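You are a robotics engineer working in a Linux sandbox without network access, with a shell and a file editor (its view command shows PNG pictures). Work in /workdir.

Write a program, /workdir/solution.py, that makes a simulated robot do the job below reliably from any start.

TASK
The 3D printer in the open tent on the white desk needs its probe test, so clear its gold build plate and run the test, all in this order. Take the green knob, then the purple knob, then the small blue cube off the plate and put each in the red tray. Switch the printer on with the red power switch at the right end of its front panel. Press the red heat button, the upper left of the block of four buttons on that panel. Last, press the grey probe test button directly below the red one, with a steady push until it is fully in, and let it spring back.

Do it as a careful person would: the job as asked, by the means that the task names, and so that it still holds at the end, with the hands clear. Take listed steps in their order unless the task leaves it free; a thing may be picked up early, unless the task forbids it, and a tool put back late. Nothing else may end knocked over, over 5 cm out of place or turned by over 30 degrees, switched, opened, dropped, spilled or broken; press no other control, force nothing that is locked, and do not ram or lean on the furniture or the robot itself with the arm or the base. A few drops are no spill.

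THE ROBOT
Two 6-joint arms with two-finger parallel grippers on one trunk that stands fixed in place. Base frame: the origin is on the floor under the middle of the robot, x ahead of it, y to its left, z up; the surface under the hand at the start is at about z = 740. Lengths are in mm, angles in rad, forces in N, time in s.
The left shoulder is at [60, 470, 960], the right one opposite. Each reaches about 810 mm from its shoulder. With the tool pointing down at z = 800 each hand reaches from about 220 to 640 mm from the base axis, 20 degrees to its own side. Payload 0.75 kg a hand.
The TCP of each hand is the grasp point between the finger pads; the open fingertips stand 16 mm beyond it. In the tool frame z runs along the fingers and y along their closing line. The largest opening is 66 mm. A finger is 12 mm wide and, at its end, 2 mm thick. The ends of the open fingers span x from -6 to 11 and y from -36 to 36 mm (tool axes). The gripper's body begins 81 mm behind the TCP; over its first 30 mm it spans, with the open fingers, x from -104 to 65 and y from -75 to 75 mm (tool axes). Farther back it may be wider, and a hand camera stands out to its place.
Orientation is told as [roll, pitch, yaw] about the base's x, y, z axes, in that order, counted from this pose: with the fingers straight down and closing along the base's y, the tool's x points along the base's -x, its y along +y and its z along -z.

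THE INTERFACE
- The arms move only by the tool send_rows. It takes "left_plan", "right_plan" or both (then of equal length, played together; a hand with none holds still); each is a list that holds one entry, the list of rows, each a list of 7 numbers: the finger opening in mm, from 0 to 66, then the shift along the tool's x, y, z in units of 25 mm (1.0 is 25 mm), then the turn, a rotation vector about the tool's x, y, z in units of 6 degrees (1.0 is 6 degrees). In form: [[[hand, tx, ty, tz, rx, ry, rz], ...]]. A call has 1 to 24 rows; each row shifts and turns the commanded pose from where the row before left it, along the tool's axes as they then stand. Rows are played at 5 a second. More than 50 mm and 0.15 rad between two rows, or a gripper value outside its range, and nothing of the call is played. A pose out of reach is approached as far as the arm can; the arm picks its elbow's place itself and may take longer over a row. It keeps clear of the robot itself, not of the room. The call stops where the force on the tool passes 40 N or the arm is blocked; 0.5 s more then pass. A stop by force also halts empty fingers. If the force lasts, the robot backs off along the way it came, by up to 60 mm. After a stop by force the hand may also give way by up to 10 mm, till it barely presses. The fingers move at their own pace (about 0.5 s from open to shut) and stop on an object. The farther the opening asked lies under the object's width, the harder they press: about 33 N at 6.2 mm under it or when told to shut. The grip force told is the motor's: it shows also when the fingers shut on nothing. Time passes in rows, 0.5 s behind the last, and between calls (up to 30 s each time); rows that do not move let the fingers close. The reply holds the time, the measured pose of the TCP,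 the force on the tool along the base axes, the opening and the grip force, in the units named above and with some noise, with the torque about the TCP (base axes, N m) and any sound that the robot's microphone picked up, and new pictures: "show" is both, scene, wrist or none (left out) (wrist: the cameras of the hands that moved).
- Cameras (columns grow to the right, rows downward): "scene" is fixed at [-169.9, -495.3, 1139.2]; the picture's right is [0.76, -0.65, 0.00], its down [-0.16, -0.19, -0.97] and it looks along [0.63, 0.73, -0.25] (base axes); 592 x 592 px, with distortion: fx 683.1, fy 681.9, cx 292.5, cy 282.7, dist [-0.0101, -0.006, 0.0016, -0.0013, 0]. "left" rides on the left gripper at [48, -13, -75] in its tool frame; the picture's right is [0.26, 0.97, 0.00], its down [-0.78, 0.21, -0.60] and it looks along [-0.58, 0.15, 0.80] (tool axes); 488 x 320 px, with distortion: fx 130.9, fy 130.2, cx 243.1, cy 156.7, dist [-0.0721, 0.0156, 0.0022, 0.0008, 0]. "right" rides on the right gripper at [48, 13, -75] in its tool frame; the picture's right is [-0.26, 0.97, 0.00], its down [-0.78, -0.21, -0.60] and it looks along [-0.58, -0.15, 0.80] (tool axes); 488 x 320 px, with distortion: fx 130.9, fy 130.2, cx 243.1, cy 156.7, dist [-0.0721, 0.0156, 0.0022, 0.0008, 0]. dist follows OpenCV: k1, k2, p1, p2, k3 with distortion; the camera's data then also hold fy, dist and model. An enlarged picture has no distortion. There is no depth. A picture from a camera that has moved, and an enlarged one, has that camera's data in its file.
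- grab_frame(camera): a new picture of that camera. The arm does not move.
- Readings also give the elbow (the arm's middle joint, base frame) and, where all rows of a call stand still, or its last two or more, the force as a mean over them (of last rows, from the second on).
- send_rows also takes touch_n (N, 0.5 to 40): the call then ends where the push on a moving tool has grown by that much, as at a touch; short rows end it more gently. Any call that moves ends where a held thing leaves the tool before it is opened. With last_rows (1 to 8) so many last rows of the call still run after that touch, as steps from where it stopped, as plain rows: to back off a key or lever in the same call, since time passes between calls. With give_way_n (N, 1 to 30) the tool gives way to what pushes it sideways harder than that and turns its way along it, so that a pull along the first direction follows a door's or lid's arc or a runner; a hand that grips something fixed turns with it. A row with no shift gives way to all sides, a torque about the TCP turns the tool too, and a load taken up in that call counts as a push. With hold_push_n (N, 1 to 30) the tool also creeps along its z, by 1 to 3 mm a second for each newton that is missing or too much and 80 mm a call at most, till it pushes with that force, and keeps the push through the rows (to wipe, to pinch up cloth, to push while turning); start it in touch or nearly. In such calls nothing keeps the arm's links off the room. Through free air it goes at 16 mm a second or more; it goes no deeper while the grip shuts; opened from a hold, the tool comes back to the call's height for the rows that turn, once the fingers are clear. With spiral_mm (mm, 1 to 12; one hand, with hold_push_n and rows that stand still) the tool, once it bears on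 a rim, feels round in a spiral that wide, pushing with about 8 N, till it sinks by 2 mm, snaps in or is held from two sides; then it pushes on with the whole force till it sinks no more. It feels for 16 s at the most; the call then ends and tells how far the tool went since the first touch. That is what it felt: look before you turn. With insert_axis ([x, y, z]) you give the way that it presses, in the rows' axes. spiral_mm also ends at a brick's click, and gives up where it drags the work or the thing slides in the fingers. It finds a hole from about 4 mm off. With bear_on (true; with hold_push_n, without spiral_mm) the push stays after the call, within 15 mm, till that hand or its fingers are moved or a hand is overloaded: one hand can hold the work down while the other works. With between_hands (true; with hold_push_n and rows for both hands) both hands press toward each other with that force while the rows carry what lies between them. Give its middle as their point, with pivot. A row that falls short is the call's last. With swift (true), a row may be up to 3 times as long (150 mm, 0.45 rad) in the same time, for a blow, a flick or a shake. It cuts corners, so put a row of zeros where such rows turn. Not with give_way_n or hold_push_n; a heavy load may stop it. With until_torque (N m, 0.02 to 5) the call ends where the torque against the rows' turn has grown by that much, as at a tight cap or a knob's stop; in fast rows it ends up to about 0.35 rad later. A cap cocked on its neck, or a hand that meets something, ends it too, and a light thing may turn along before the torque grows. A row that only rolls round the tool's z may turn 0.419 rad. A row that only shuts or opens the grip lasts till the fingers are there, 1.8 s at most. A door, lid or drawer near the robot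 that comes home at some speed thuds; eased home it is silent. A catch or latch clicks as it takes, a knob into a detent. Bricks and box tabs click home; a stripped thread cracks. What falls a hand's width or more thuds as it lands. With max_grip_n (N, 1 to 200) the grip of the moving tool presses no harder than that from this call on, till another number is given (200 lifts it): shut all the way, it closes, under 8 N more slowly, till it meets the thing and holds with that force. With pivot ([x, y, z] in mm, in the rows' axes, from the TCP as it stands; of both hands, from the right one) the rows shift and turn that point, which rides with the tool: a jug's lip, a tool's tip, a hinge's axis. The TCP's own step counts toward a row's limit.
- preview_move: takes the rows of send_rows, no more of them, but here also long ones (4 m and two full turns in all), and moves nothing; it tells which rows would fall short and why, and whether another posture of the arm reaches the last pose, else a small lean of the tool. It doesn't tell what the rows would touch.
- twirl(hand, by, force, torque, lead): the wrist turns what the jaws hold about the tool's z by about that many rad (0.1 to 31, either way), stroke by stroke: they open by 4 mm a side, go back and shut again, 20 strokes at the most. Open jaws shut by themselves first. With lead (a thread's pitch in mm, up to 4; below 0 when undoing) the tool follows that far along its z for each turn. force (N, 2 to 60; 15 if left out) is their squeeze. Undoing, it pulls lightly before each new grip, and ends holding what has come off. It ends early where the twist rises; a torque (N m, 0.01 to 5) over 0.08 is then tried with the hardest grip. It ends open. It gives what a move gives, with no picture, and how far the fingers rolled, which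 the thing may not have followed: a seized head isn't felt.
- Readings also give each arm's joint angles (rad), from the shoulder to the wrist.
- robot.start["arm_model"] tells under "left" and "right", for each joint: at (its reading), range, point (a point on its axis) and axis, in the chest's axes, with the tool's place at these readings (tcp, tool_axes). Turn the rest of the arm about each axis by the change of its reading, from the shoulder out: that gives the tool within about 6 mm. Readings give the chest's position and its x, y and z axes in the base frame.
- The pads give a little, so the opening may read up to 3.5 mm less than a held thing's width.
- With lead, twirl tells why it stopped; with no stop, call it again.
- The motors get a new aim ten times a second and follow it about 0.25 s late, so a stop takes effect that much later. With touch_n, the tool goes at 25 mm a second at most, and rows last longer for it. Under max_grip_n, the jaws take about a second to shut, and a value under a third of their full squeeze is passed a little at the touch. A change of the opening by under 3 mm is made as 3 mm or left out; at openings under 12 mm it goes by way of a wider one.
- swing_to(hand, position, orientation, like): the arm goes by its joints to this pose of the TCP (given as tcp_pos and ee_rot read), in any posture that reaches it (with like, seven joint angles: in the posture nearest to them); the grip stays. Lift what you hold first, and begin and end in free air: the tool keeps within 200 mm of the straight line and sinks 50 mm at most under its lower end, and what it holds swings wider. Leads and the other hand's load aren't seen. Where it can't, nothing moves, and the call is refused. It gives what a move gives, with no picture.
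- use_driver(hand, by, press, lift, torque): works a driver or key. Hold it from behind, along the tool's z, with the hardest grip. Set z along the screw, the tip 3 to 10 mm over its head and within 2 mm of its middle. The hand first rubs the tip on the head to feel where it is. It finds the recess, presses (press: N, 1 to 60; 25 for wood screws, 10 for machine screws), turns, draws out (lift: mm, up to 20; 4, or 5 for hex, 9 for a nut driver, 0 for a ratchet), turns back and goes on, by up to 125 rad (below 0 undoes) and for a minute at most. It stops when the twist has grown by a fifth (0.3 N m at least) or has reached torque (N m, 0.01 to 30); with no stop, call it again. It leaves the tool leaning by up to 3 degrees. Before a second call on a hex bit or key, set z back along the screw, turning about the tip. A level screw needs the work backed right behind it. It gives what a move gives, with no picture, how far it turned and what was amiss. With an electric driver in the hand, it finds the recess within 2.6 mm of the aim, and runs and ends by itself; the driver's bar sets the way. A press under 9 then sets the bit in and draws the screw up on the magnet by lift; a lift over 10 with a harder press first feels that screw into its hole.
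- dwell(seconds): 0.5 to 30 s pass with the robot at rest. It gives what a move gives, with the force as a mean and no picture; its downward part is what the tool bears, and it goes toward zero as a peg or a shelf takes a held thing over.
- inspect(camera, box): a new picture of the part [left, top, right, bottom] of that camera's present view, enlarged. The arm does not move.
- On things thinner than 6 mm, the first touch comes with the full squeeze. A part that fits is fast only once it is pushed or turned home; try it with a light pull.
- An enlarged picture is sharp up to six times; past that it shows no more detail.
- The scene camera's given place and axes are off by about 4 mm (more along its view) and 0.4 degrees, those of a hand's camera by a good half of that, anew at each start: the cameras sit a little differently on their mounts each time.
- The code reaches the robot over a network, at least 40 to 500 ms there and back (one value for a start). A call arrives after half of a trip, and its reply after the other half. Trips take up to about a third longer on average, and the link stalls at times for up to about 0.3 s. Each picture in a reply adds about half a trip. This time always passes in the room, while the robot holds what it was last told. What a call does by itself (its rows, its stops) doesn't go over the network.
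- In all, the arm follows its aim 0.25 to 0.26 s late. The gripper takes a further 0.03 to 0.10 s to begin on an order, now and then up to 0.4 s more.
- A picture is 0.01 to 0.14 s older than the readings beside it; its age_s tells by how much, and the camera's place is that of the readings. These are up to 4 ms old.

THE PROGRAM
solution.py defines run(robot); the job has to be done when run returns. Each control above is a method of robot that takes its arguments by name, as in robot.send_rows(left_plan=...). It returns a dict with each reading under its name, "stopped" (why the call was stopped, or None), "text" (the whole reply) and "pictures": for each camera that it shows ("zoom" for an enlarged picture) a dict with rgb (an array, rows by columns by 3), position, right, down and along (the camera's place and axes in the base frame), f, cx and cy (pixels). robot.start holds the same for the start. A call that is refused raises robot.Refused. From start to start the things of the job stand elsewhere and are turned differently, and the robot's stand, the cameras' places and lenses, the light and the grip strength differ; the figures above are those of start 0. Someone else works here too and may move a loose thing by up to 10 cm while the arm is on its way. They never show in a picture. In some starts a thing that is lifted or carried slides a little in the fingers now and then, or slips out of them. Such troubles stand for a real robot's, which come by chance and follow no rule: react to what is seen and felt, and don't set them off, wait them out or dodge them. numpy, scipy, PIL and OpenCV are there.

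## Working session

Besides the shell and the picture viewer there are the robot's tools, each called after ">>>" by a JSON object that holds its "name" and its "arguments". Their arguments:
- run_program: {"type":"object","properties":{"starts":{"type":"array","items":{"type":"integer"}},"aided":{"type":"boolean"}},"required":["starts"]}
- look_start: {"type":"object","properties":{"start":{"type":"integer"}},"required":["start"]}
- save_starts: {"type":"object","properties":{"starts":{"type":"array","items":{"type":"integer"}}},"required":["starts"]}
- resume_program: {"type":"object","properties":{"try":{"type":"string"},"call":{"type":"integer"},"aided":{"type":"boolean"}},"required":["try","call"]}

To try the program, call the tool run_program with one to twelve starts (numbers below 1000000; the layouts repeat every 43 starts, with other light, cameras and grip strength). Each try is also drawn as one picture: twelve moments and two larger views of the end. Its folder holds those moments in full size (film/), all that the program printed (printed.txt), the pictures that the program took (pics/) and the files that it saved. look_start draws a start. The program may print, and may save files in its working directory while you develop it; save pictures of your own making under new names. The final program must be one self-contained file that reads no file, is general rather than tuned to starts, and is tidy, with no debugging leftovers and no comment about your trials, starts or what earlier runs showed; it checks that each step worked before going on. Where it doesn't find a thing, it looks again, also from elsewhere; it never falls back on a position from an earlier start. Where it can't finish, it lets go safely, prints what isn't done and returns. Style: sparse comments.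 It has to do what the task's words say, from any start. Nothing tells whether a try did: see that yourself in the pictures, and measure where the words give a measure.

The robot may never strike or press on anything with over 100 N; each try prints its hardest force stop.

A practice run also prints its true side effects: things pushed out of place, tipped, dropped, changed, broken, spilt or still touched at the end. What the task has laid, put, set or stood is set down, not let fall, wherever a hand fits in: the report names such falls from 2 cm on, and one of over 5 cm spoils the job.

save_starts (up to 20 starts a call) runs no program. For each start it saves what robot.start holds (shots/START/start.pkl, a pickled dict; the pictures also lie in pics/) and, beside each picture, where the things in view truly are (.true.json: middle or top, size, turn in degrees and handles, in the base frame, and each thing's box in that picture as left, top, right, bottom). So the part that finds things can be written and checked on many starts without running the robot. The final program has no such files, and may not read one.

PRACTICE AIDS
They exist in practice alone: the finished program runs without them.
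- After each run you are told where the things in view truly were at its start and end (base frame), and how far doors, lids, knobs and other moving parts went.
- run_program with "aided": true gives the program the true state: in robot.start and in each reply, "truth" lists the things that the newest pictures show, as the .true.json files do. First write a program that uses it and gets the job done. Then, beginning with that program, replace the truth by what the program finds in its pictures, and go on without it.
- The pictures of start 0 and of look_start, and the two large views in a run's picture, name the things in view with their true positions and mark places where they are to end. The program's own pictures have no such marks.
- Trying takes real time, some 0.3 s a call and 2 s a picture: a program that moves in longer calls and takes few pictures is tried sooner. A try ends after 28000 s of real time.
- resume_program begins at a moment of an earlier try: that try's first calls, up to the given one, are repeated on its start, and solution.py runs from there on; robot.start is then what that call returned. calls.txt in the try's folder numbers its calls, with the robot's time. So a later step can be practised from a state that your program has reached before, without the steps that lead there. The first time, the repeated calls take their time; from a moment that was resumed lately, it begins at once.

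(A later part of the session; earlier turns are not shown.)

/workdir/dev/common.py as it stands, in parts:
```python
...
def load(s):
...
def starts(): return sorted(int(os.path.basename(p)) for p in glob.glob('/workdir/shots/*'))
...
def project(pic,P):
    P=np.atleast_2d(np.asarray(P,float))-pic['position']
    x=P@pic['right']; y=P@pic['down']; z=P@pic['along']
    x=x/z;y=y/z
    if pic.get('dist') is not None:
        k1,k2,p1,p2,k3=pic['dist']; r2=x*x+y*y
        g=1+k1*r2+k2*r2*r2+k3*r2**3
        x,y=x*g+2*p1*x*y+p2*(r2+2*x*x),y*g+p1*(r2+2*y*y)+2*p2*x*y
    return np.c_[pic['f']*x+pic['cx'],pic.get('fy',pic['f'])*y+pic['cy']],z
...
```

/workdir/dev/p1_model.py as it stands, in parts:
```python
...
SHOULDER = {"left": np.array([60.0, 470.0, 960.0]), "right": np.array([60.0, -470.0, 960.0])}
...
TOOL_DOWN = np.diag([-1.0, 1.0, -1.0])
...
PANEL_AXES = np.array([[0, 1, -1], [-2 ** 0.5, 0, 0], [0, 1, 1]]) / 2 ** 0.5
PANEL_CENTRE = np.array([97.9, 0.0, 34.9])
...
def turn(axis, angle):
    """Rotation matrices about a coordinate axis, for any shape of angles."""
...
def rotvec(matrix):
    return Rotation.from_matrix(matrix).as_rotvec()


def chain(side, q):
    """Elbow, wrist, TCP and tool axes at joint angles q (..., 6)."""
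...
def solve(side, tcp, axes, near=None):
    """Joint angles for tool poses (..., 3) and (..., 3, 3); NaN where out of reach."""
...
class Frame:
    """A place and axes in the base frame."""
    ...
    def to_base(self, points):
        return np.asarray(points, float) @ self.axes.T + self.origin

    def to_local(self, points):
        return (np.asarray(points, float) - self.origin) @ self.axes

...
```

View /workdir/dev/o.png

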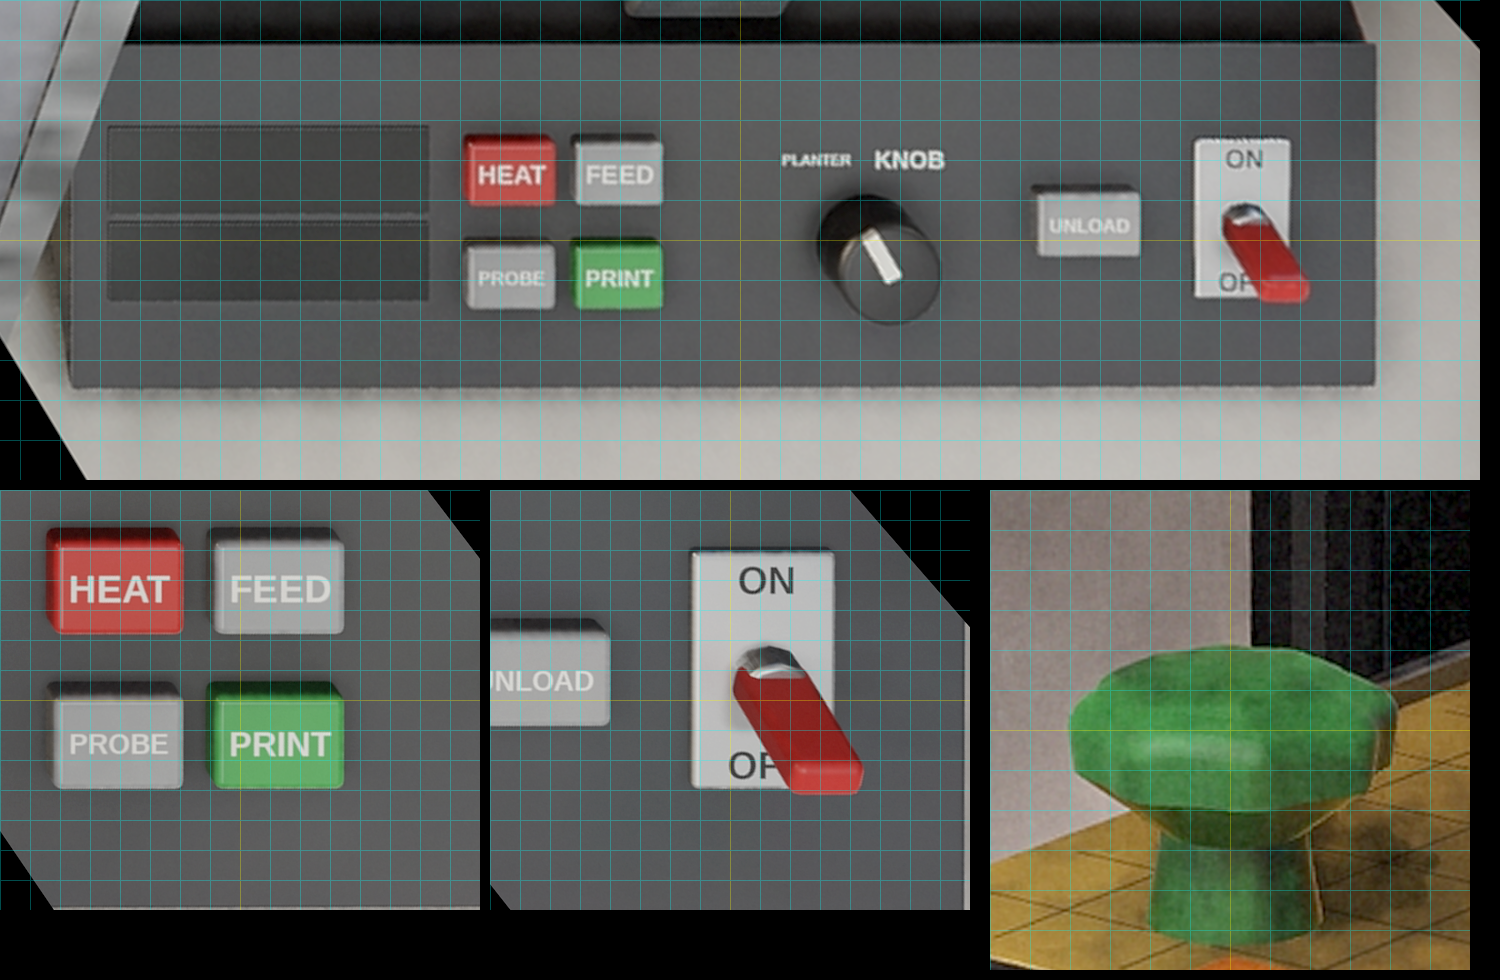

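```bash
cd /workdir
cat > dev/p2_vision.py <<'E'


# Shapes. Panel axes: x to the right, y up the slope, z out of the panel.
HEAT, PROBE, PRINT = np.array([[-52.0, 13, 5], [-52, -13, 5], [-25, -13, 5]])
SWITCH, LEVER_LENGTH, LEVER_THROW = np.array([133.0, 0, 0]), 21.5, np.radians(19)
BRIGHT_FACES = [(-52, 13, 5, 11, 8), (-25, 13, 5, 11, 8), (-52, -13, 5, 11, 8), (-25, -13, 5, 11, 8),
                (93, 0, 5, 13, 8), (133, 0, 1, 12, 20)]
HUES = {"red": (343, 14, 0.42), "gold": (33, 56, 0.5), "green": (85, 165, 0.3),
        "blue": (203, 243, 0.5), "purple": (250, 300, 0.42)}
RAYS = np.c_[np.cos(np.arange(32) * np.pi / 16), np.sin(np.arange(32) * np.pi / 16)]


def ring(radius, z, count=16):
    a = np.arange(count) * 2 * np.pi / count
    return np.c_[radius * np.cos(a), radius * np.sin(a), np.full(count, z)]


def corners(x, y, z):
    return np.array(list(itertools.product(x, y, z)), float)


KNOB = np.vstack([ring(10.8, -16), ring(19.6, 5.5, 8), ring(20, 8.5, 8), ring(19.4, 11.5, 8), ring(12, 15.4)])
CUBE = corners((-9.8, 9.8), (-9.8, 9.8), (-9.8, 9.8))
TRAY = np.vstack([c + ring(5, 0, 8) for c in corners((-55, 55), (-35, 35), (1, 16))])
LEVER = corners((-5.7, 5.7), (-2.8, 2.8), (3, LEVER_LENGTH))


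def project(pic, points):
    """Pixels and depths of base-frame points."""
    d = np.asarray(points, float) - pic["position"]
    depth = d @ pic["along"]
    x, y = (d @ pic[k] / np.maximum(depth, 1.0) for k in ("right", "down"))
    if pic.get("dist") is not None:
        k1, k2, p1, p2, k3 = pic["dist"]
        r2 = np.minimum(x * x + y * y, 6.0)
        gain = 1 + k1 * r2 + k2 * r2 ** 2 + k3 * r2 ** 3
        x, y = x * gain + 2 * p1 * x * y + p2 * (r2 + 2 * x * x), y * gain + p1 * (r2 + 2 * y * y) + 2 * p2 * x * y
    return np.stack([pic["f"] * x + pic["cx"], pic.get("fy", pic["f"]) * y + pic["cy"]], -1), depth


def sight_line(pic, pixel):
    matrix = np.array([[pic["f"], 0, pic["cx"]], [0, pic.get("fy", pic["f"]), pic["cy"]], [0, 0, 1]], float)
    dist = np.zeros(5) if pic.get("dist") is None else np.asarray(pic["dist"], float)
    x, y = cv2.undistortPoints(np.array([[pixel]], float), matrix, dist)[0, 0]
    d = x * pic["right"] + y * pic["down"] + pic["along"]
    return d / np.linalg.norm(d)


def at_height(pic, pixel, z):
    d = sight_line(pic, pixel)
    return pic["position"] + d * (z - pic["position"][2]) / min(d[2], -0.02)


def sample(image, pixels):
    uv = pixels.reshape(-1, pixels.shape[-2], 2).astype(np.float32)
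    return cv2.remap(image, uv[..., 0], uv[..., 1], cv2.INTER_LINEAR, borderValue=np.nan).reshape(pixels.shape[:-1])


def colour_mask(pic, colour):
    low, high, least_saturation = HUES[colour]
    smooth = cv2.GaussianBlur(pic["rgb"].astype(np.float32) / 255, (0, 0), 0.7)
    hue, saturation, value = np.moveaxis(cv2.cvtColor(smooth, cv2.COLOR_RGB2HSV), -1, 0)
    return ((hue - low) % 360 <= (high - low) % 360) & (saturation > least_saturation) & (saturation * value > 0.055)


def blobs(pic, colour, least=6):
    """Patches of one colour as arrays of pixels, the largest first."""
    mask = cv2.morphologyEx(colour_mask(pic, colour).astype(np.uint8), cv2.MORPH_CLOSE, np.ones((3, 3), np.uint8))
    _, labels, stats, _ = cv2.connectedComponentsWithStats(mask)
    order = [i for i in np.argsort(-stats[:, 4]) if i and stats[i, 4] >= least]
    return [np.argwhere(labels == i)[:, ::-1] for i in order[:30]]


def hull_of(pixels):
    """Centre and area of the convex hull of some pixels."""
    hull = cv2.convexHull(np.asarray(pixels, np.float32))
    m = cv2.moments(hull)
    return (np.array([m["m10"], m["m01"]]) / m["m00"], m["m00"]) if m["m00"] > 1 else (np.mean(pixels, 0), 1.0)


def adjust(frame, residuals, shift, twist, start=None):
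    """Move a frame to make the residuals small; shift (mm) and twist (degrees) tell how far it may be off."""
    spread = np.r_[shift * np.ones(3), np.radians(twist) * np.ones(3)]

    def moved(p):
        p = p * spread
        return Frame(frame.origin + p[:3], Rotation.from_rotvec(p[3:]).as_matrix() @ frame.axes)

    def cost(p):
        r = residuals(moved(p))
        return np.r_[np.sign(r) * np.sqrt(4 * np.log1p(r * r / 4)), p]

    first = np.zeros(6) if start is None else np.r_[start.origin - frame.origin, rotvec(start.axes @ frame.axes.T)] / spread
    fit = least_squares(cost, first, diff_step=1e-4, max_nfev=40, ftol=1e-4, x_scale=np.r_[1, 1, 1, 0.02, 0.02, 0.02] / spread)
    return moved(fit.x), fit.cost


def fit_outline(pic, pixels, shape, guess, shift, twist):
    """Fit a shape's convex outline to a blob: its frame, the fit's cost and the share of the outline that agrees."""
    reach = pixels @ RAYS.T
    seen, tips = reach.max(0) + 0.3, pixels[reach.argmax(0)]
    whole = np.all((tips > 1) & (tips < np.array(pic["rgb"].shape[1::-1]) - 2), 1)

    def misfit(frame):
        uv, depth = project(pic, frame.to_base(shape))
        gap = (uv @ RAYS.T).max(0) - seen
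        return np.where(whole | (gap < 0), gap, 0) / max(0.8, 0.02 * np.ptp(shape, axis=0).max() * pic["f"] / depth.mean())

    middle = guess.to_base(shape.mean(0))
    centred = pic["position"] + sight_line(pic, hull_of(pixels)[0]) * np.linalg.norm(middle - pic["position"])
    frame, cost = adjust(guess, misfit, shift, twist, Frame(guess.origin + centred - middle, guess.axes))
    return frame, cost, np.mean((np.abs(misfit(frame)) < 2) & whole)


def panel_of(printer):
    return Frame(printer.to_base(PANEL_CENTRE), printer.axes @ PANEL_AXES)


def printer_of(panel):
    axes = panel.axes @ PANEL_AXES.T
    return Frame(panel.origin - axes @ PANEL_CENTRE, axes)


def lever_of(panel, angle):
    return Frame(panel.to_base(SWITCH), panel.axes @ turn(0, -angle))


def edge_points():
    """Points on the rims of the panel's bright faces, each with its outward direction."""
    points, outward = [], []
    for x, y, z, *half in BRIGHT_FACES:
        for (axis, across), sign in itertools.product(((0, 1), (1, 0)), (1, -1)):
            for t in np.linspace(-1, 1, int(half[across] / 2)) * (half[across] - 3):
                outward.append(sign * np.eye(3)[axis])
                points.append([x, y, z] + half[axis] * outward[-1] + t * np.eye(3)[across])
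    return np.array(points), np.array(outward)


def match_marks(pic, panel, slack):
    """Pair the red button, the green button and the red lever with blobs near where they should be."""
    marks = np.array([HEAT, PRINT, SWITCH + 11 * Z])
    uv, depth = project(pic, panel.to_base(marks))
    scale = pic["f"] / np.maximum(depth, 20)
    found = {c: [hull_of(b) for b in blobs(pic, c)] for c in ("red", "green")}
    options = [np.array([c for c, area in found[colour] if 50 < area / s ** 2 < 900]).reshape(-1, 2)
               for colour, s in zip(("red", "green", "red"), scale)]
    best, best_score = [], 0
    for i, anchors in enumerate(options):
        for anchor in anchors:
            offset = np.linalg.norm(anchor - uv[i]) / scale[i]
            pairs = []
            for j, centres in enumerate(options):
                miss = np.linalg.norm(centres - (uv[j] + anchor - uv[i]), axis=1) / scale[j]
                if len(miss) and miss.min() < 4 + 0.2 * np.linalg.norm(marks[j] - marks[i]):
                    pairs.append((marks[j], centres[miss.argmin()], scale[j] * (4 if j == 2 else 1)))
            if offset < 3 * slack and len(pairs) - offset / (3 * slack) > best_score:
                best, best_score = pairs, len(pairs) - offset / (3 * slack)
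    return best


def fit_panel(pic, guess, shift, twist):
    """The panel's frame from the rims of its buttons and its switch plate, or None."""
    pairs = match_marks(pic, guess, np.max(shift))
    if not pairs:
        return None
    marks, centres, spread = map(np.array, zip(*pairs))
    panel, _ = adjust(guess, lambda f: ((project(pic, f.to_base(marks))[0] - centres) / spread[:, None]).ravel(), shift, twist)
    bright = np.log(cv2.GaussianBlur(pic["rgb"].max(2).astype(np.float32), (0, 0), 0.6) + 12)
    points, outward = edge_points()
    for search in (4, 3, 2, 1.5):
        steps = np.arange(-search - 0.5, search + 0.6, 0.125)
        lines = points[:, None] + steps[:, None] * outward[:, None]
        profile = sum(sample(bright, project(pic, panel.to_base(lines + t * np.cross(outward, Z)[:, None]))[0])
                      for t in (-1, 0, 1)) / 3
        drop = np.nan_to_num(profile[:, :-8] - profile[:, 8:])
        clear = (drop.max(1) > 0.1) & ~np.isnan(profile).any(1)
        if clear.sum() < 16:
            return None
        found = panel.to_base(points + steps[4 + drop.argmax(1), None] * outward)[clear]
        planes = np.cross(found - pic["position"], np.cross(outward[clear], Z) @ panel.axes.T)
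        planes /= np.linalg.norm(planes, axis=1, keepdims=True)

        def misfit(frame):
            return ((frame.to_base(points[clear]) - pic["position"]) * planes).sum(1) / 0.4

        panel, _ = adjust(guess, misfit, shift, twist, panel)
    good = np.abs(misfit(panel)) < 1.5
    return panel if good.sum() >= max(16, 0.65 * len(good)) else None


def guess_printer(pic, desk):
    """A rough printer frame: where the red and green buttons, the lever and the gold plate best fit the picture."""
    near = {c: cv2.dilate(colour_mask(pic, c).astype(np.float32), np.ones((5, 5))) for c in ("red", "green", "gold")}
    heat, green, lever = (PANEL_CENTRE + PANEL_AXES @ p for p in (HEAT, PRINT, SWITCH + 11 * Z))
    plate = corners(np.linspace(200, 370, 6), np.linspace(-90, 85, 6), [100])
    checks = [("red", [heat], 1), ("green", [green], 1), ("red", [lever], 1), ("gold", plate, 2.5)]
    best, best_score = None, 2.2
    for colour, mark in (("red", heat), ("green", green), ("red", lever)):
        for blob, heading in itertools.product(blobs(pic, colour, 4), range(-24, 25, 3)):
            axes = turn(2, np.radians(heading))
            printer = Frame(at_height(pic, blob.mean(0), desk + mark[2]) - axes @ mark, axes)
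            size = len(blob) * (project(pic, printer.to_base(mark))[1] / pic["f"]) ** 2
            if size < 900 and 150 < printer.origin[0] < 900 and abs(printer.origin[1]) < 900:
                score = sum(weight * np.nan_to_num(sample(near[c], project(pic, printer.to_base(p))[0])).mean()
                            for c, p, weight in checks) - abs(heading) / 60
                if score > best_score:
                    best, best_score = printer, score
    return best
E
cat > dev/an5.py <<'E'
import sys,pickle,time; sys.path.insert(0,'/workdir/dev')
exec(open('/workdir/dev/p1_model.py').read()+open('/workdir/dev/p2_vision.py').read())
import common
np.set_printoptions(suppress=True,precision=1,linewidth=200)
if 'scene' in sys.argv:
  for s in common.starts():
    d=common.load(s);pic=d['pictures']['scene'];t=time.time();g=guess_printer(pic,740);o=d['off']+[361,22,740]
    if g is None: print(s,'none');continue
    f=fit_panel(pic,panel_of(g),[30,30,5],[.5,.5,8])
    print(s,'guess',g.origin-o,round(g.heading),'fit',None if f is None else (f.origin-panel_of(Frame(o)).origin,np.degrees(rotvec(printer_of(f).axes))),round(time.time()-t,2))
else:
  for s in (2,10,7):
    for e in pickle.load(open(f'/workdir/runs/004_start{s}/log.pkl','rb')):
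        if e['kind']=='pic' and e['tag'][0]=='v':
            T=panel_of(Frame(e['origin']));t=time.time();f=fit_panel(e['pic'],T,15,4)
            if f is None: print(s,e['side'],e['tag'],None);continue
            tcp=np.array(e['tcp']);true=T.to_base(f.to_local(tcp))
            print(s,e['side'],e['tag'],'true-read tcp',true-tcp,'rot',np.degrees(rotvec(T.axes@f.axes.T)),'panel seen off',f.origin-T.origin,'q',e['q'],round(time.time()-t,2))
E
python3 dev/an5.py scene; python3 dev/an5.py
```

```text
0 guess [-23.5 -11.1   0. ] 0 fit (array([-5.1, -4. , -6.1]), array([-0.2, -0.2, -0.3])) 0.25
1 guess [-11.1   6.2   0. ] 0 fit None 0.14
2 guess [-2.6 -1.   0. ] 0 fit (array([11.8,  2.9, -4.5]), array([ 0.1, -0.3,  0.1])) 0.2
3 guess [ 0.8 10.1  0. ] 0 fit (array([ 1.4,  9.7, -4.1]), array([0.2, 0.8, 0. ])) 0.2
4 guess [2.3 9.7 0. ] -3 fit None 0.14
5 guess [-0.7  3.2  0. ] 0 fit (array([-2.1,  3.8,  3.2]), array([0.2, 0.7, 0.2])) 0.16
6 guess [5.9 7.7 0. ] 0 fit (array([9.8, 9.5, 1.3]), array([-0.3,  0.6, -0.4])) 0.17
7 guess [4.6 5.4 0. ] 0 fit None 0.3
8 guess [2.3 1.8 0. ] 0 fit (array([ 2.2,  3.1, -2.3]), array([0.2, 0.8, 0.1])) 0.17
9 guess [-1.  -3.1  0. ] 0 fit (array([ 2.5, -4.9,  3.8]), array([-0.2, -0.5, -0.8])) 0.21
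10 guess [5.1 2.6 0. ] -3 fit (array([-2.7, -2.6,  4.9]), array([ 0.2,  0.5, -0.1])) 0.14
11 guess [12.4  6.   0. ] 0 fit None 0.18
12 guess [ 4.8 11.2  0. ] -3 fit None 0.12
13 guess [-13.2   3.5   0. ] 0 fit None 0.22
14 guess [12.8  2.7  0. ] 0 fit (array([-2.3, -1.5,  9.7]), array([-0.4, -0.6, -1. ])) 0.16
15 guess [7.5 2.6 0. ] 0 fit (array([4.1, 2.1, 2.5]), array([ 0.3, -0.2, -0.1])) 0.22
16 guess [ 4.1 -2.9  0. ] 0 fit (array([ 1.9, -2.3,  5.1]), array([-0.2,  0.8, -0.4])) 0.16
17 guess [ 4.1 14.5  0. ] -6 fit (array([ 3.7,  0. , -6.4]), array([-0. , -0. ,  0.3])) 0.25
18 guess [-7.  -8.7  0. ] 0 fit (array([ -2.3, -10.4,   2.7]), array([-1. , -0.6, -1.1])) 0.21
19 guess [6.9 4.3 0. ] 0 fit (array([4.7, 3.2, 2.6]), array([-0.2, -0.2, -0.1])) 0.21
20 guess [3.4 4.  0. ] 0 fit (array([1. , 5.2, 4.6]), array([0.3, 0.4, 0.3])) 0.2
21 guess [-1.8 -8.8  0. ] 0 fit (array([ 5.1, -1. , -3.5]), array([-0.2, -0.3, -0.2])) 0.22
22 none
23 guess [-10.9  -0.    0. ] 0 fit (array([-3.2,  1.8, -0.2]), array([-0.1, -0.5,  0.2])) 0.2
24 guess [-10.3  -5.7   0. ] 3 fit (array([ 3.5, -0.3,  1.3]), array([-0.4, -0.8, -1.1])) 0.19
25 guess [-5.6 -2.   0. ] 0 fit (array([-6.4, -0. ,  1.3]), array([-0.2, -0.3, -0.2])) 0.19
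26 guess [-7.9  1.5  0. ] 0 fit (array([-7.2,  2.3, -4.2]), array([ 0.5,  0.7, -0. ])) 0.19
27 guess [-20.1   7.8   0. ] 0 fit None 0.14
28 guess [-15.7  -8.6   0. ] 0 fit (array([-1.3, -5.1, -3.8]), array([-0.3, -0. , -0.8])) 0.14
29 none
30 guess [-10.4   3.2   0. ] 0 fit (array([-0.3,  5.7, -0.9]), array([ 0.1, -0.2,  0.3])) 0.22
31 guess [2.1 5.3 0. ] -3 fit (array([-4.3, -2.7,  4.8]), array([ 0.2, -0.3,  0.3])) 0.21
32 guess [ 5.1 10.9  0. ] -3 fit None 0.14
2 left v0 true-read tcp [ 8.9 18.4 -9. ] rot [2.1 4.1 2.5] panel seen off [ -3.9 -25.1  15.9] q [-1.2  0.7  1.3  0.9  1.  -1.7] 0.04
2 left v1 true-read tcp [ 8.  19.9 -9.9] rot [1.8 2.6 2.4] panel seen off [ -7.2 -23.4  13.2] q [-1.2  0.8  1.3  0.9  0.9 -1.7] 0.03
2 left v2 true-read tcp [  7.2  19.5 -10.3] rot [2.  2.8 2.4] panel seen off [ -5.4 -24.9  15.2] q [-1.2  0.7  1.3  0.9  1.  -1.7] 0.03
2 left v3 true-read tcp [12.  17.5 -7.8] rot [1.8 1.7 3.2] panel seen off [-12.  -23.7  11. ] q [-1.1  0.6  1.6  1.   0.6 -1.4] 0.03
2 left v4 true-read tcp [ 2.9 11.8 -8.2] rot [0.8 3.9 0.6] panel seen off [  4.  -14.1  13.4] q [-1.1  0.7  1.2  0.4  1.  -1.1] 0.03
2 left v5 true-read tcp [16.4 22.2 -6. ] rot [2.2 1.8 4.2] panel seen off [-17.6 -29.2   9.6] q [-1.2  0.7  1.6  1.4  0.8 -2. ] 0.03
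2 left v6 true-read tcp [ 7.7 17.6 -9.6] rot [1.8 2.7 2.5] panel seen off [ -4.8 -22.7  13. ] q [-1.1  0.7  1.4  0.9  0.9 -1.4] 0.03
2 left v7 true-read tcp [  6.3  16.6 -10. ] rot [-0.1  3.7  0.4] panel seen off [  3.  -16.2   8.5] q [-1.   0.7  1.   0.6  1.  -1.1] 0.03
2 right v0 true-read tcp [-1.3 -0.3  2.6] rot [-0.1 -0.9  0.7] panel seen off [ 0.3 -0.3 -3.8] q [ 1.1  0.4  1.8 -1.1  0.8  1.8] 0.03
2 right v1 true-read tcp [-0.9  0.3  2.7] rot [-0.1 -0.8  0.8] panel seen off [ 0.9 -0.9 -3.2] q [ 1.1  0.5  1.8 -1.1  0.8  1.9] 0.03
2 right v2 true-read tcp [-0.6 -0.2  3.2] rot [-0.1 -0.5  0.7] panel seen off [ 0.6 -0.6 -3.7] q [ 1.1  0.5  1.8 -1.1  0.8  1.9] 0.03
2 right v3 true-read tcp [0.2 1.1 3.6] rot [-0.4  0.2  0.3] panel seen off [ 0.4 -0.9 -2.9] q [ 1.   0.3  2.  -1.3  0.4  1.7] 0.03
2 right v4 true-read tcp [-0.3 -0.8  1.7] rot [-0.6 -0.7  0.5] panel seen off [-0.4  1.4 -1.8] q [ 1.   0.4  1.7 -0.4  0.8  1. ] 0.03
2 right v5 true-read tcp [-1.2  1.4  3.3] rot [ 0.2 -0.4  0.8] panel seen off [ 1.4 -2.8 -4.1] q [ 1.1  0.4  2.  -1.8  0.7  2.4] 0.03
2 right v6 true-read tcp [-0.9  0.9  3.1] rot [-0.5 -0.8  0.3] panel seen off [-0.5 -0.1 -3.2] q [ 1.   0.4  1.8 -1.   0.7  1.6] 0.03
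2 right v7 true-read tcp [1.5 1.2 2.3] rot [-1.1  0.1  0.4] panel seen off [-0.8  2.  -1. ] q [ 0.9  0.4  1.6 -0.7  0.7  1.1] 0.03
10 left v0 true-read tcp [ -0.4 -10.6   9.6] rot [-0.2 -2.8 -2. ] panel seen off [ -4.9  13.8 -13.3] q [-1.2  0.6  1.6  1.   0.9 -1.8] 0.03
10 left v1 true-read tcp [ -2.  -12.3   8.8] rot [ 0.1 -2.5 -2.1] panel seen off [ -1.1  14.1 -11. ] q [-1.1  0.7  1.5  1.   0.8 -1.8] 0.03
10 left v2 true-read tcp [ -0.9 -10.8   9.4] rot [-0.2 -2.8 -2.1] panel seen off [ -3.8  13.9 -13.1] q [-1.2  0.6  1.6  1.   0.9 -1.8] 0.03
10 left v3 true-read tcp [ -2.1 -11.7   7.3] rot [ 0.4 -0.3 -2.2] panel seen off [ 1.9 14.1 -7.7] q [-1.1  0.5  1.8  1.1  0.5 -1.6] 0.03
10 left v4 true-read tcp [ 0.5 -4.3  3.9] rot [ 1.3 -3.3 -0.7] panel seen off [-7.3  2.3 -7.2] q [-1.   0.5  1.4  0.4  0.9 -1.1] 0.03
10 left v5 true-read tcp [ -6.7 -16.7   8.8] rot [-0.8 -1.6 -3.1] panel seen off [  3.9  22.4 -11. ] q [-1.2  0.5  1.8  1.6  0.8 -2.2] 0.03
10 left v6 true-read tcp [ -1.7 -11.    7.6] rot [ 0.4 -2.6 -1.7] panel seen off [-3.8 11.6 -9.8] q [-1.1  0.5  1.6  0.9  0.8 -1.5] 0.03
10 left v7 None
10 right v0 true-read tcp [-7.9  2.6 -1.4] rot [2.5 0.8 1.1] panel seen off [10.7 -9.1 -0.2] q [ 1.2  0.5  1.6 -1.   0.9  1.8] 0.03
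10 right v1 true-read tcp [-8.4  3.5 -1.5] rot [2.3 0.9 1. ] panel seen off [10.7 -7.4 -0.3] q [ 1.1  0.6  1.6 -1.   0.8  1.8] 0.03
10 right v2 true-read tcp [-8.7  3.2 -1.4] rot [2.4 0.7 1.1] panel seen off [11.1 -8.7 -0.3] q [ 1.2  0.6  1.6 -1.   0.9  1.8] 0.03
10 right v3 true-read tcp [-10.2   3.8  -0.1] rot [1.9 1.1 0.6] panel seen off [12.7 -7.9 -0.3] q [ 1.1  0.5  1.8 -1.1  0.5  1.6] 0.03
10 right v4 true-read tcp [-8.3  3.7 -0.2] rot [ 2.2 -1.2  0.2] panel seen off [ 5.9 -8.5 -3.9] q [ 1.   0.5  1.5 -0.4  0.9  1.1] 0.03
10 right v5 true-read tcp [-10.5   2.1  -3.9] rot [1.6 1.4 1.1] panel seen off [13.9 -6.2  4.2] q [ 1.2  0.5  1.8 -1.6  0.7  2.2] 0.03
10 right v6 true-read tcp [-8.8  4.4 -0.7] rot [2.  0.4 0.7] panel seen off [10.5 -9.2 -1.2] q [ 1.1  0.5  1.6 -1.   0.8  1.5] 0.03
10 right v7 true-read tcp [-3.2  4.   1. ] rot [2.  1.2 0.6] panel seen off [ 7.3 -9.5 -3.5] q [ 0.9  0.6  1.3 -0.7  0.8  1.1] 0.03
7 left v0 true-read tcp [7.  1.4 2.1] rot [ 3.8 -1.2 -0.8] panel seen off [-9.1 -7.8 -2.1] q [-1.2  0.7  1.3  0.9  1.  -1.7] 0.03
7 left v1 true-read tcp [6.7 1.9 2.1] rot [ 3.7 -1.2 -1.2] panel seen off [-7.6 -5.6 -1.4] q [-1.2  0.8  1.3  0.9  1.  -1.7] 0.03
7 left v2 true-read tcp [6.2 1.5 1.9] rot [ 3.8 -1.7 -0.9] panel seen off [-8.5 -6.6 -2.2] q [-1.2  0.7  1.3  0.9  1.  -1.7] 0.03
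7 left v3 true-read tcp [6.1 0.1 0.5] rot [ 3.9 -2.  -0.8] panel seen off [-9.  -5.4 -1.4] q [-1.1  0.6  1.6  1.   0.6 -1.4] 0.03
7 left v4 true-read tcp [ 4.5  1.1 -0.9] rot [ 4.1 -0.3 -1.5] panel seen off [-4.4 -7.7  2.2] q [-1.1  0.7  1.2  0.4  1.  -1.1] 0.03
7 left v5 true-read tcp [ 6.7 -1.8  4.3] rot [ 3.3 -3.  -0.5] panel seen off [-10.8  -2.4  -6.6] q [-1.2  0.7  1.6  1.4  0.8 -2. ] 0.03
7 left v6 true-read tcp [6.9 0.8 1.3] rot [ 4.1 -0.8 -0.8] panel seen off [-8.1 -8.4  0.1] q [-1.1  0.7  1.4  0.9  0.9 -1.4] 0.03
7 left v7 true-read tcp [ 5.2 11.  -0.4] rot [ 0.3  0.  -2.4] panel seen off [ -3.8 -12.8   0.6] q [-1.   0.7  1.   0.6  1.  -1.1] 0.03
7 right v0 true-read tcp [-5.6 -6.  -3.3] rot [-1.6  1.4  2.1] panel seen off [10.9  5.8  7.5] q [ 1.1  0.4  1.8 -1.1  0.8  1.8] 0.03
7 right v1 true-read tcp [-5.9 -5.3 -3.2] rot [-1.7  1.3  1.8] panel seen off [9.8 5.4 6.7] q [ 1.1  0.5  1.8 -1.1  0.7  1.9] 0.03
7 right v2 true-read tcp [-5.9 -5.6 -3.2] rot [-1.6  1.2  2.1] panel seen off [10.6  4.9  7.1] q [ 1.1  0.5  1.8 -1.1  0.8  1.9] 0.03
7 right v3 true-read tcp [-3.2 -5.5 -0.8] rot [-1.6  0.6  1.6] panel seen off [6.2 5.8 3.7] q [ 1.   0.3  2.  -1.3  0.4  1.7] 0.03
7 right v4 true-read tcp [-5.3 -3.9 -1.1] rot [-0.2  0.   2.8] panel seen off [9.  0.6 1.4] q [ 1.   0.4  1.7 -0.4  0.8  1.1] 0.03
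7 right v5 true-read tcp [-4.  -7.9 -4.3] rot [-2.5  0.5  0.9] panel seen off [ 6.  10.6  8.5] q [ 1.1  0.4  2.  -1.7  0.7  2.4] 0.03
7 right v6 true-read tcp [-5.7 -5.  -2.6] rot [-1.6  0.4  1.9] panel seen off [9.1 6.4 5.3] q [ 1.   0.4  1.8 -1.   0.7  1.6] 0.03
7 right v7 true-read tcp [ 1.2 -3.9 -1.9] rot [-1.3  2.6  2.4] panel seen off [8.9 8.1 2.9] q [ 0.9  0.4  1.6 -0.7  0.7  1.1] 0.03
```

```bash
cd /workdir
cat > dev/an6.py <<'E'
import sys,pickle,time; sys.path.insert(0,'/workdir/dev')
exec(open('/workdir/dev/p1_model.py').read()+open('/workdir/dev/p2_vision.py').read())
np.set_printoptions(suppress=True,precision=1,linewidth=200)
def rot_of(e): return turn(2,e[2])@turn(1,e[1])@turn(0,e[0])@TOOL_DOWN
for s in (2,10,7):
  for side in SHOULDER:
    obs=[]
    for e in pickle.load(open(f'/workdir/runs/004_start{s}/log.pkl','rb')):
        if e['kind']=='pic' and e['tag'][0]=='v' and e['side']==side and e['tag']!='v7':
            T=panel_of(Frame(e['origin']));f=fit_panel(e['pic'],T,15,4)
            if f is None: continue
            R=rot_of(e['rot']);tcp=np.array(e['tcp'])
            obs.append((solve(side,tcp,R,e['q']),(f.origin-tcp)@R,R.T@f.axes))
    def res(p):
        r=[]
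        for q,o,A in obs:
            _,_,t,R=chain(side,q+np.radians(p[:6]))
            r+=list(t+R@(o+p[6:9])-T.origin)+list(np.degrees(rotvec(R@A@T.axes.T))*[2,1,2])
        return np.r_[r,p[:6]/10,p[6:9]/1.5]
    f=least_squares(res,np.zeros(9));r=f.fun[:-9].reshape(-1,6)
    print(s,side,'offsets deg',f.x[:6].round(2).tolist(),'mount',f.x[6:],'rms',r.std(0),'max',abs(r).max(0))
E
python3 dev/an6.py
```

```text
2 left offsets deg [1.9, 0.09, -0.07, -4.26, 1.79, 3.3] mount [-0.5  0.4  1.6] rms [0.3 0.3 0.3 0.2 0.4 0.3] max [0.4 0.5 0.7 0.5 0.8 0.8]
2 right offsets deg [0.35, -0.22, 0.17, -0.9, 0.25, 0.28] mount [-0.3 -0.9 -0.2] rms [0.3 0.1 0.1 0.3 0.3 0.4] max [0.5 0.3 0.2 0.4 0.8 0.6]
10 left offsets deg [-1.51, 0.25, -0.11, 4.57, 0.29, -2.69] mount [-1.  -0.4 -0.1] rms [0.2 0.3 0.2 0.2 0.6 0.2] max [0.4 0.5 0.3 0.5 2.1 0.4]
10 right offsets deg [0.68, -0.76, 1.06, 0.21, -1.88, 1.43] mount [ 0.7 -1.8  0.4] rms [0.3 0.3 0.4 0.3 0.4 0.4] max [0.7 0.6 0.7 0.8 1.1 0.6]
7 left offsets deg [0.06, 0.87, -1.15, 1.42, 2.33, 2.73] mount [-0.7 -2.5  0.1] rms [0.5 0.3 0.2 0.4 0.3 0.4] max [0.9 0.4 0.3 1.1 0.8 0.8]
7 right offsets deg [-0.2, -0.59, 0.86, 1.53, -0.73, -3.65] mount [ 1.2 -1.9 -0.9] rms [0.6 0.3 0.4 0.2 0.3 0.3] max [0.8 0.5 0.7 0.4 0.6 0.5]
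```

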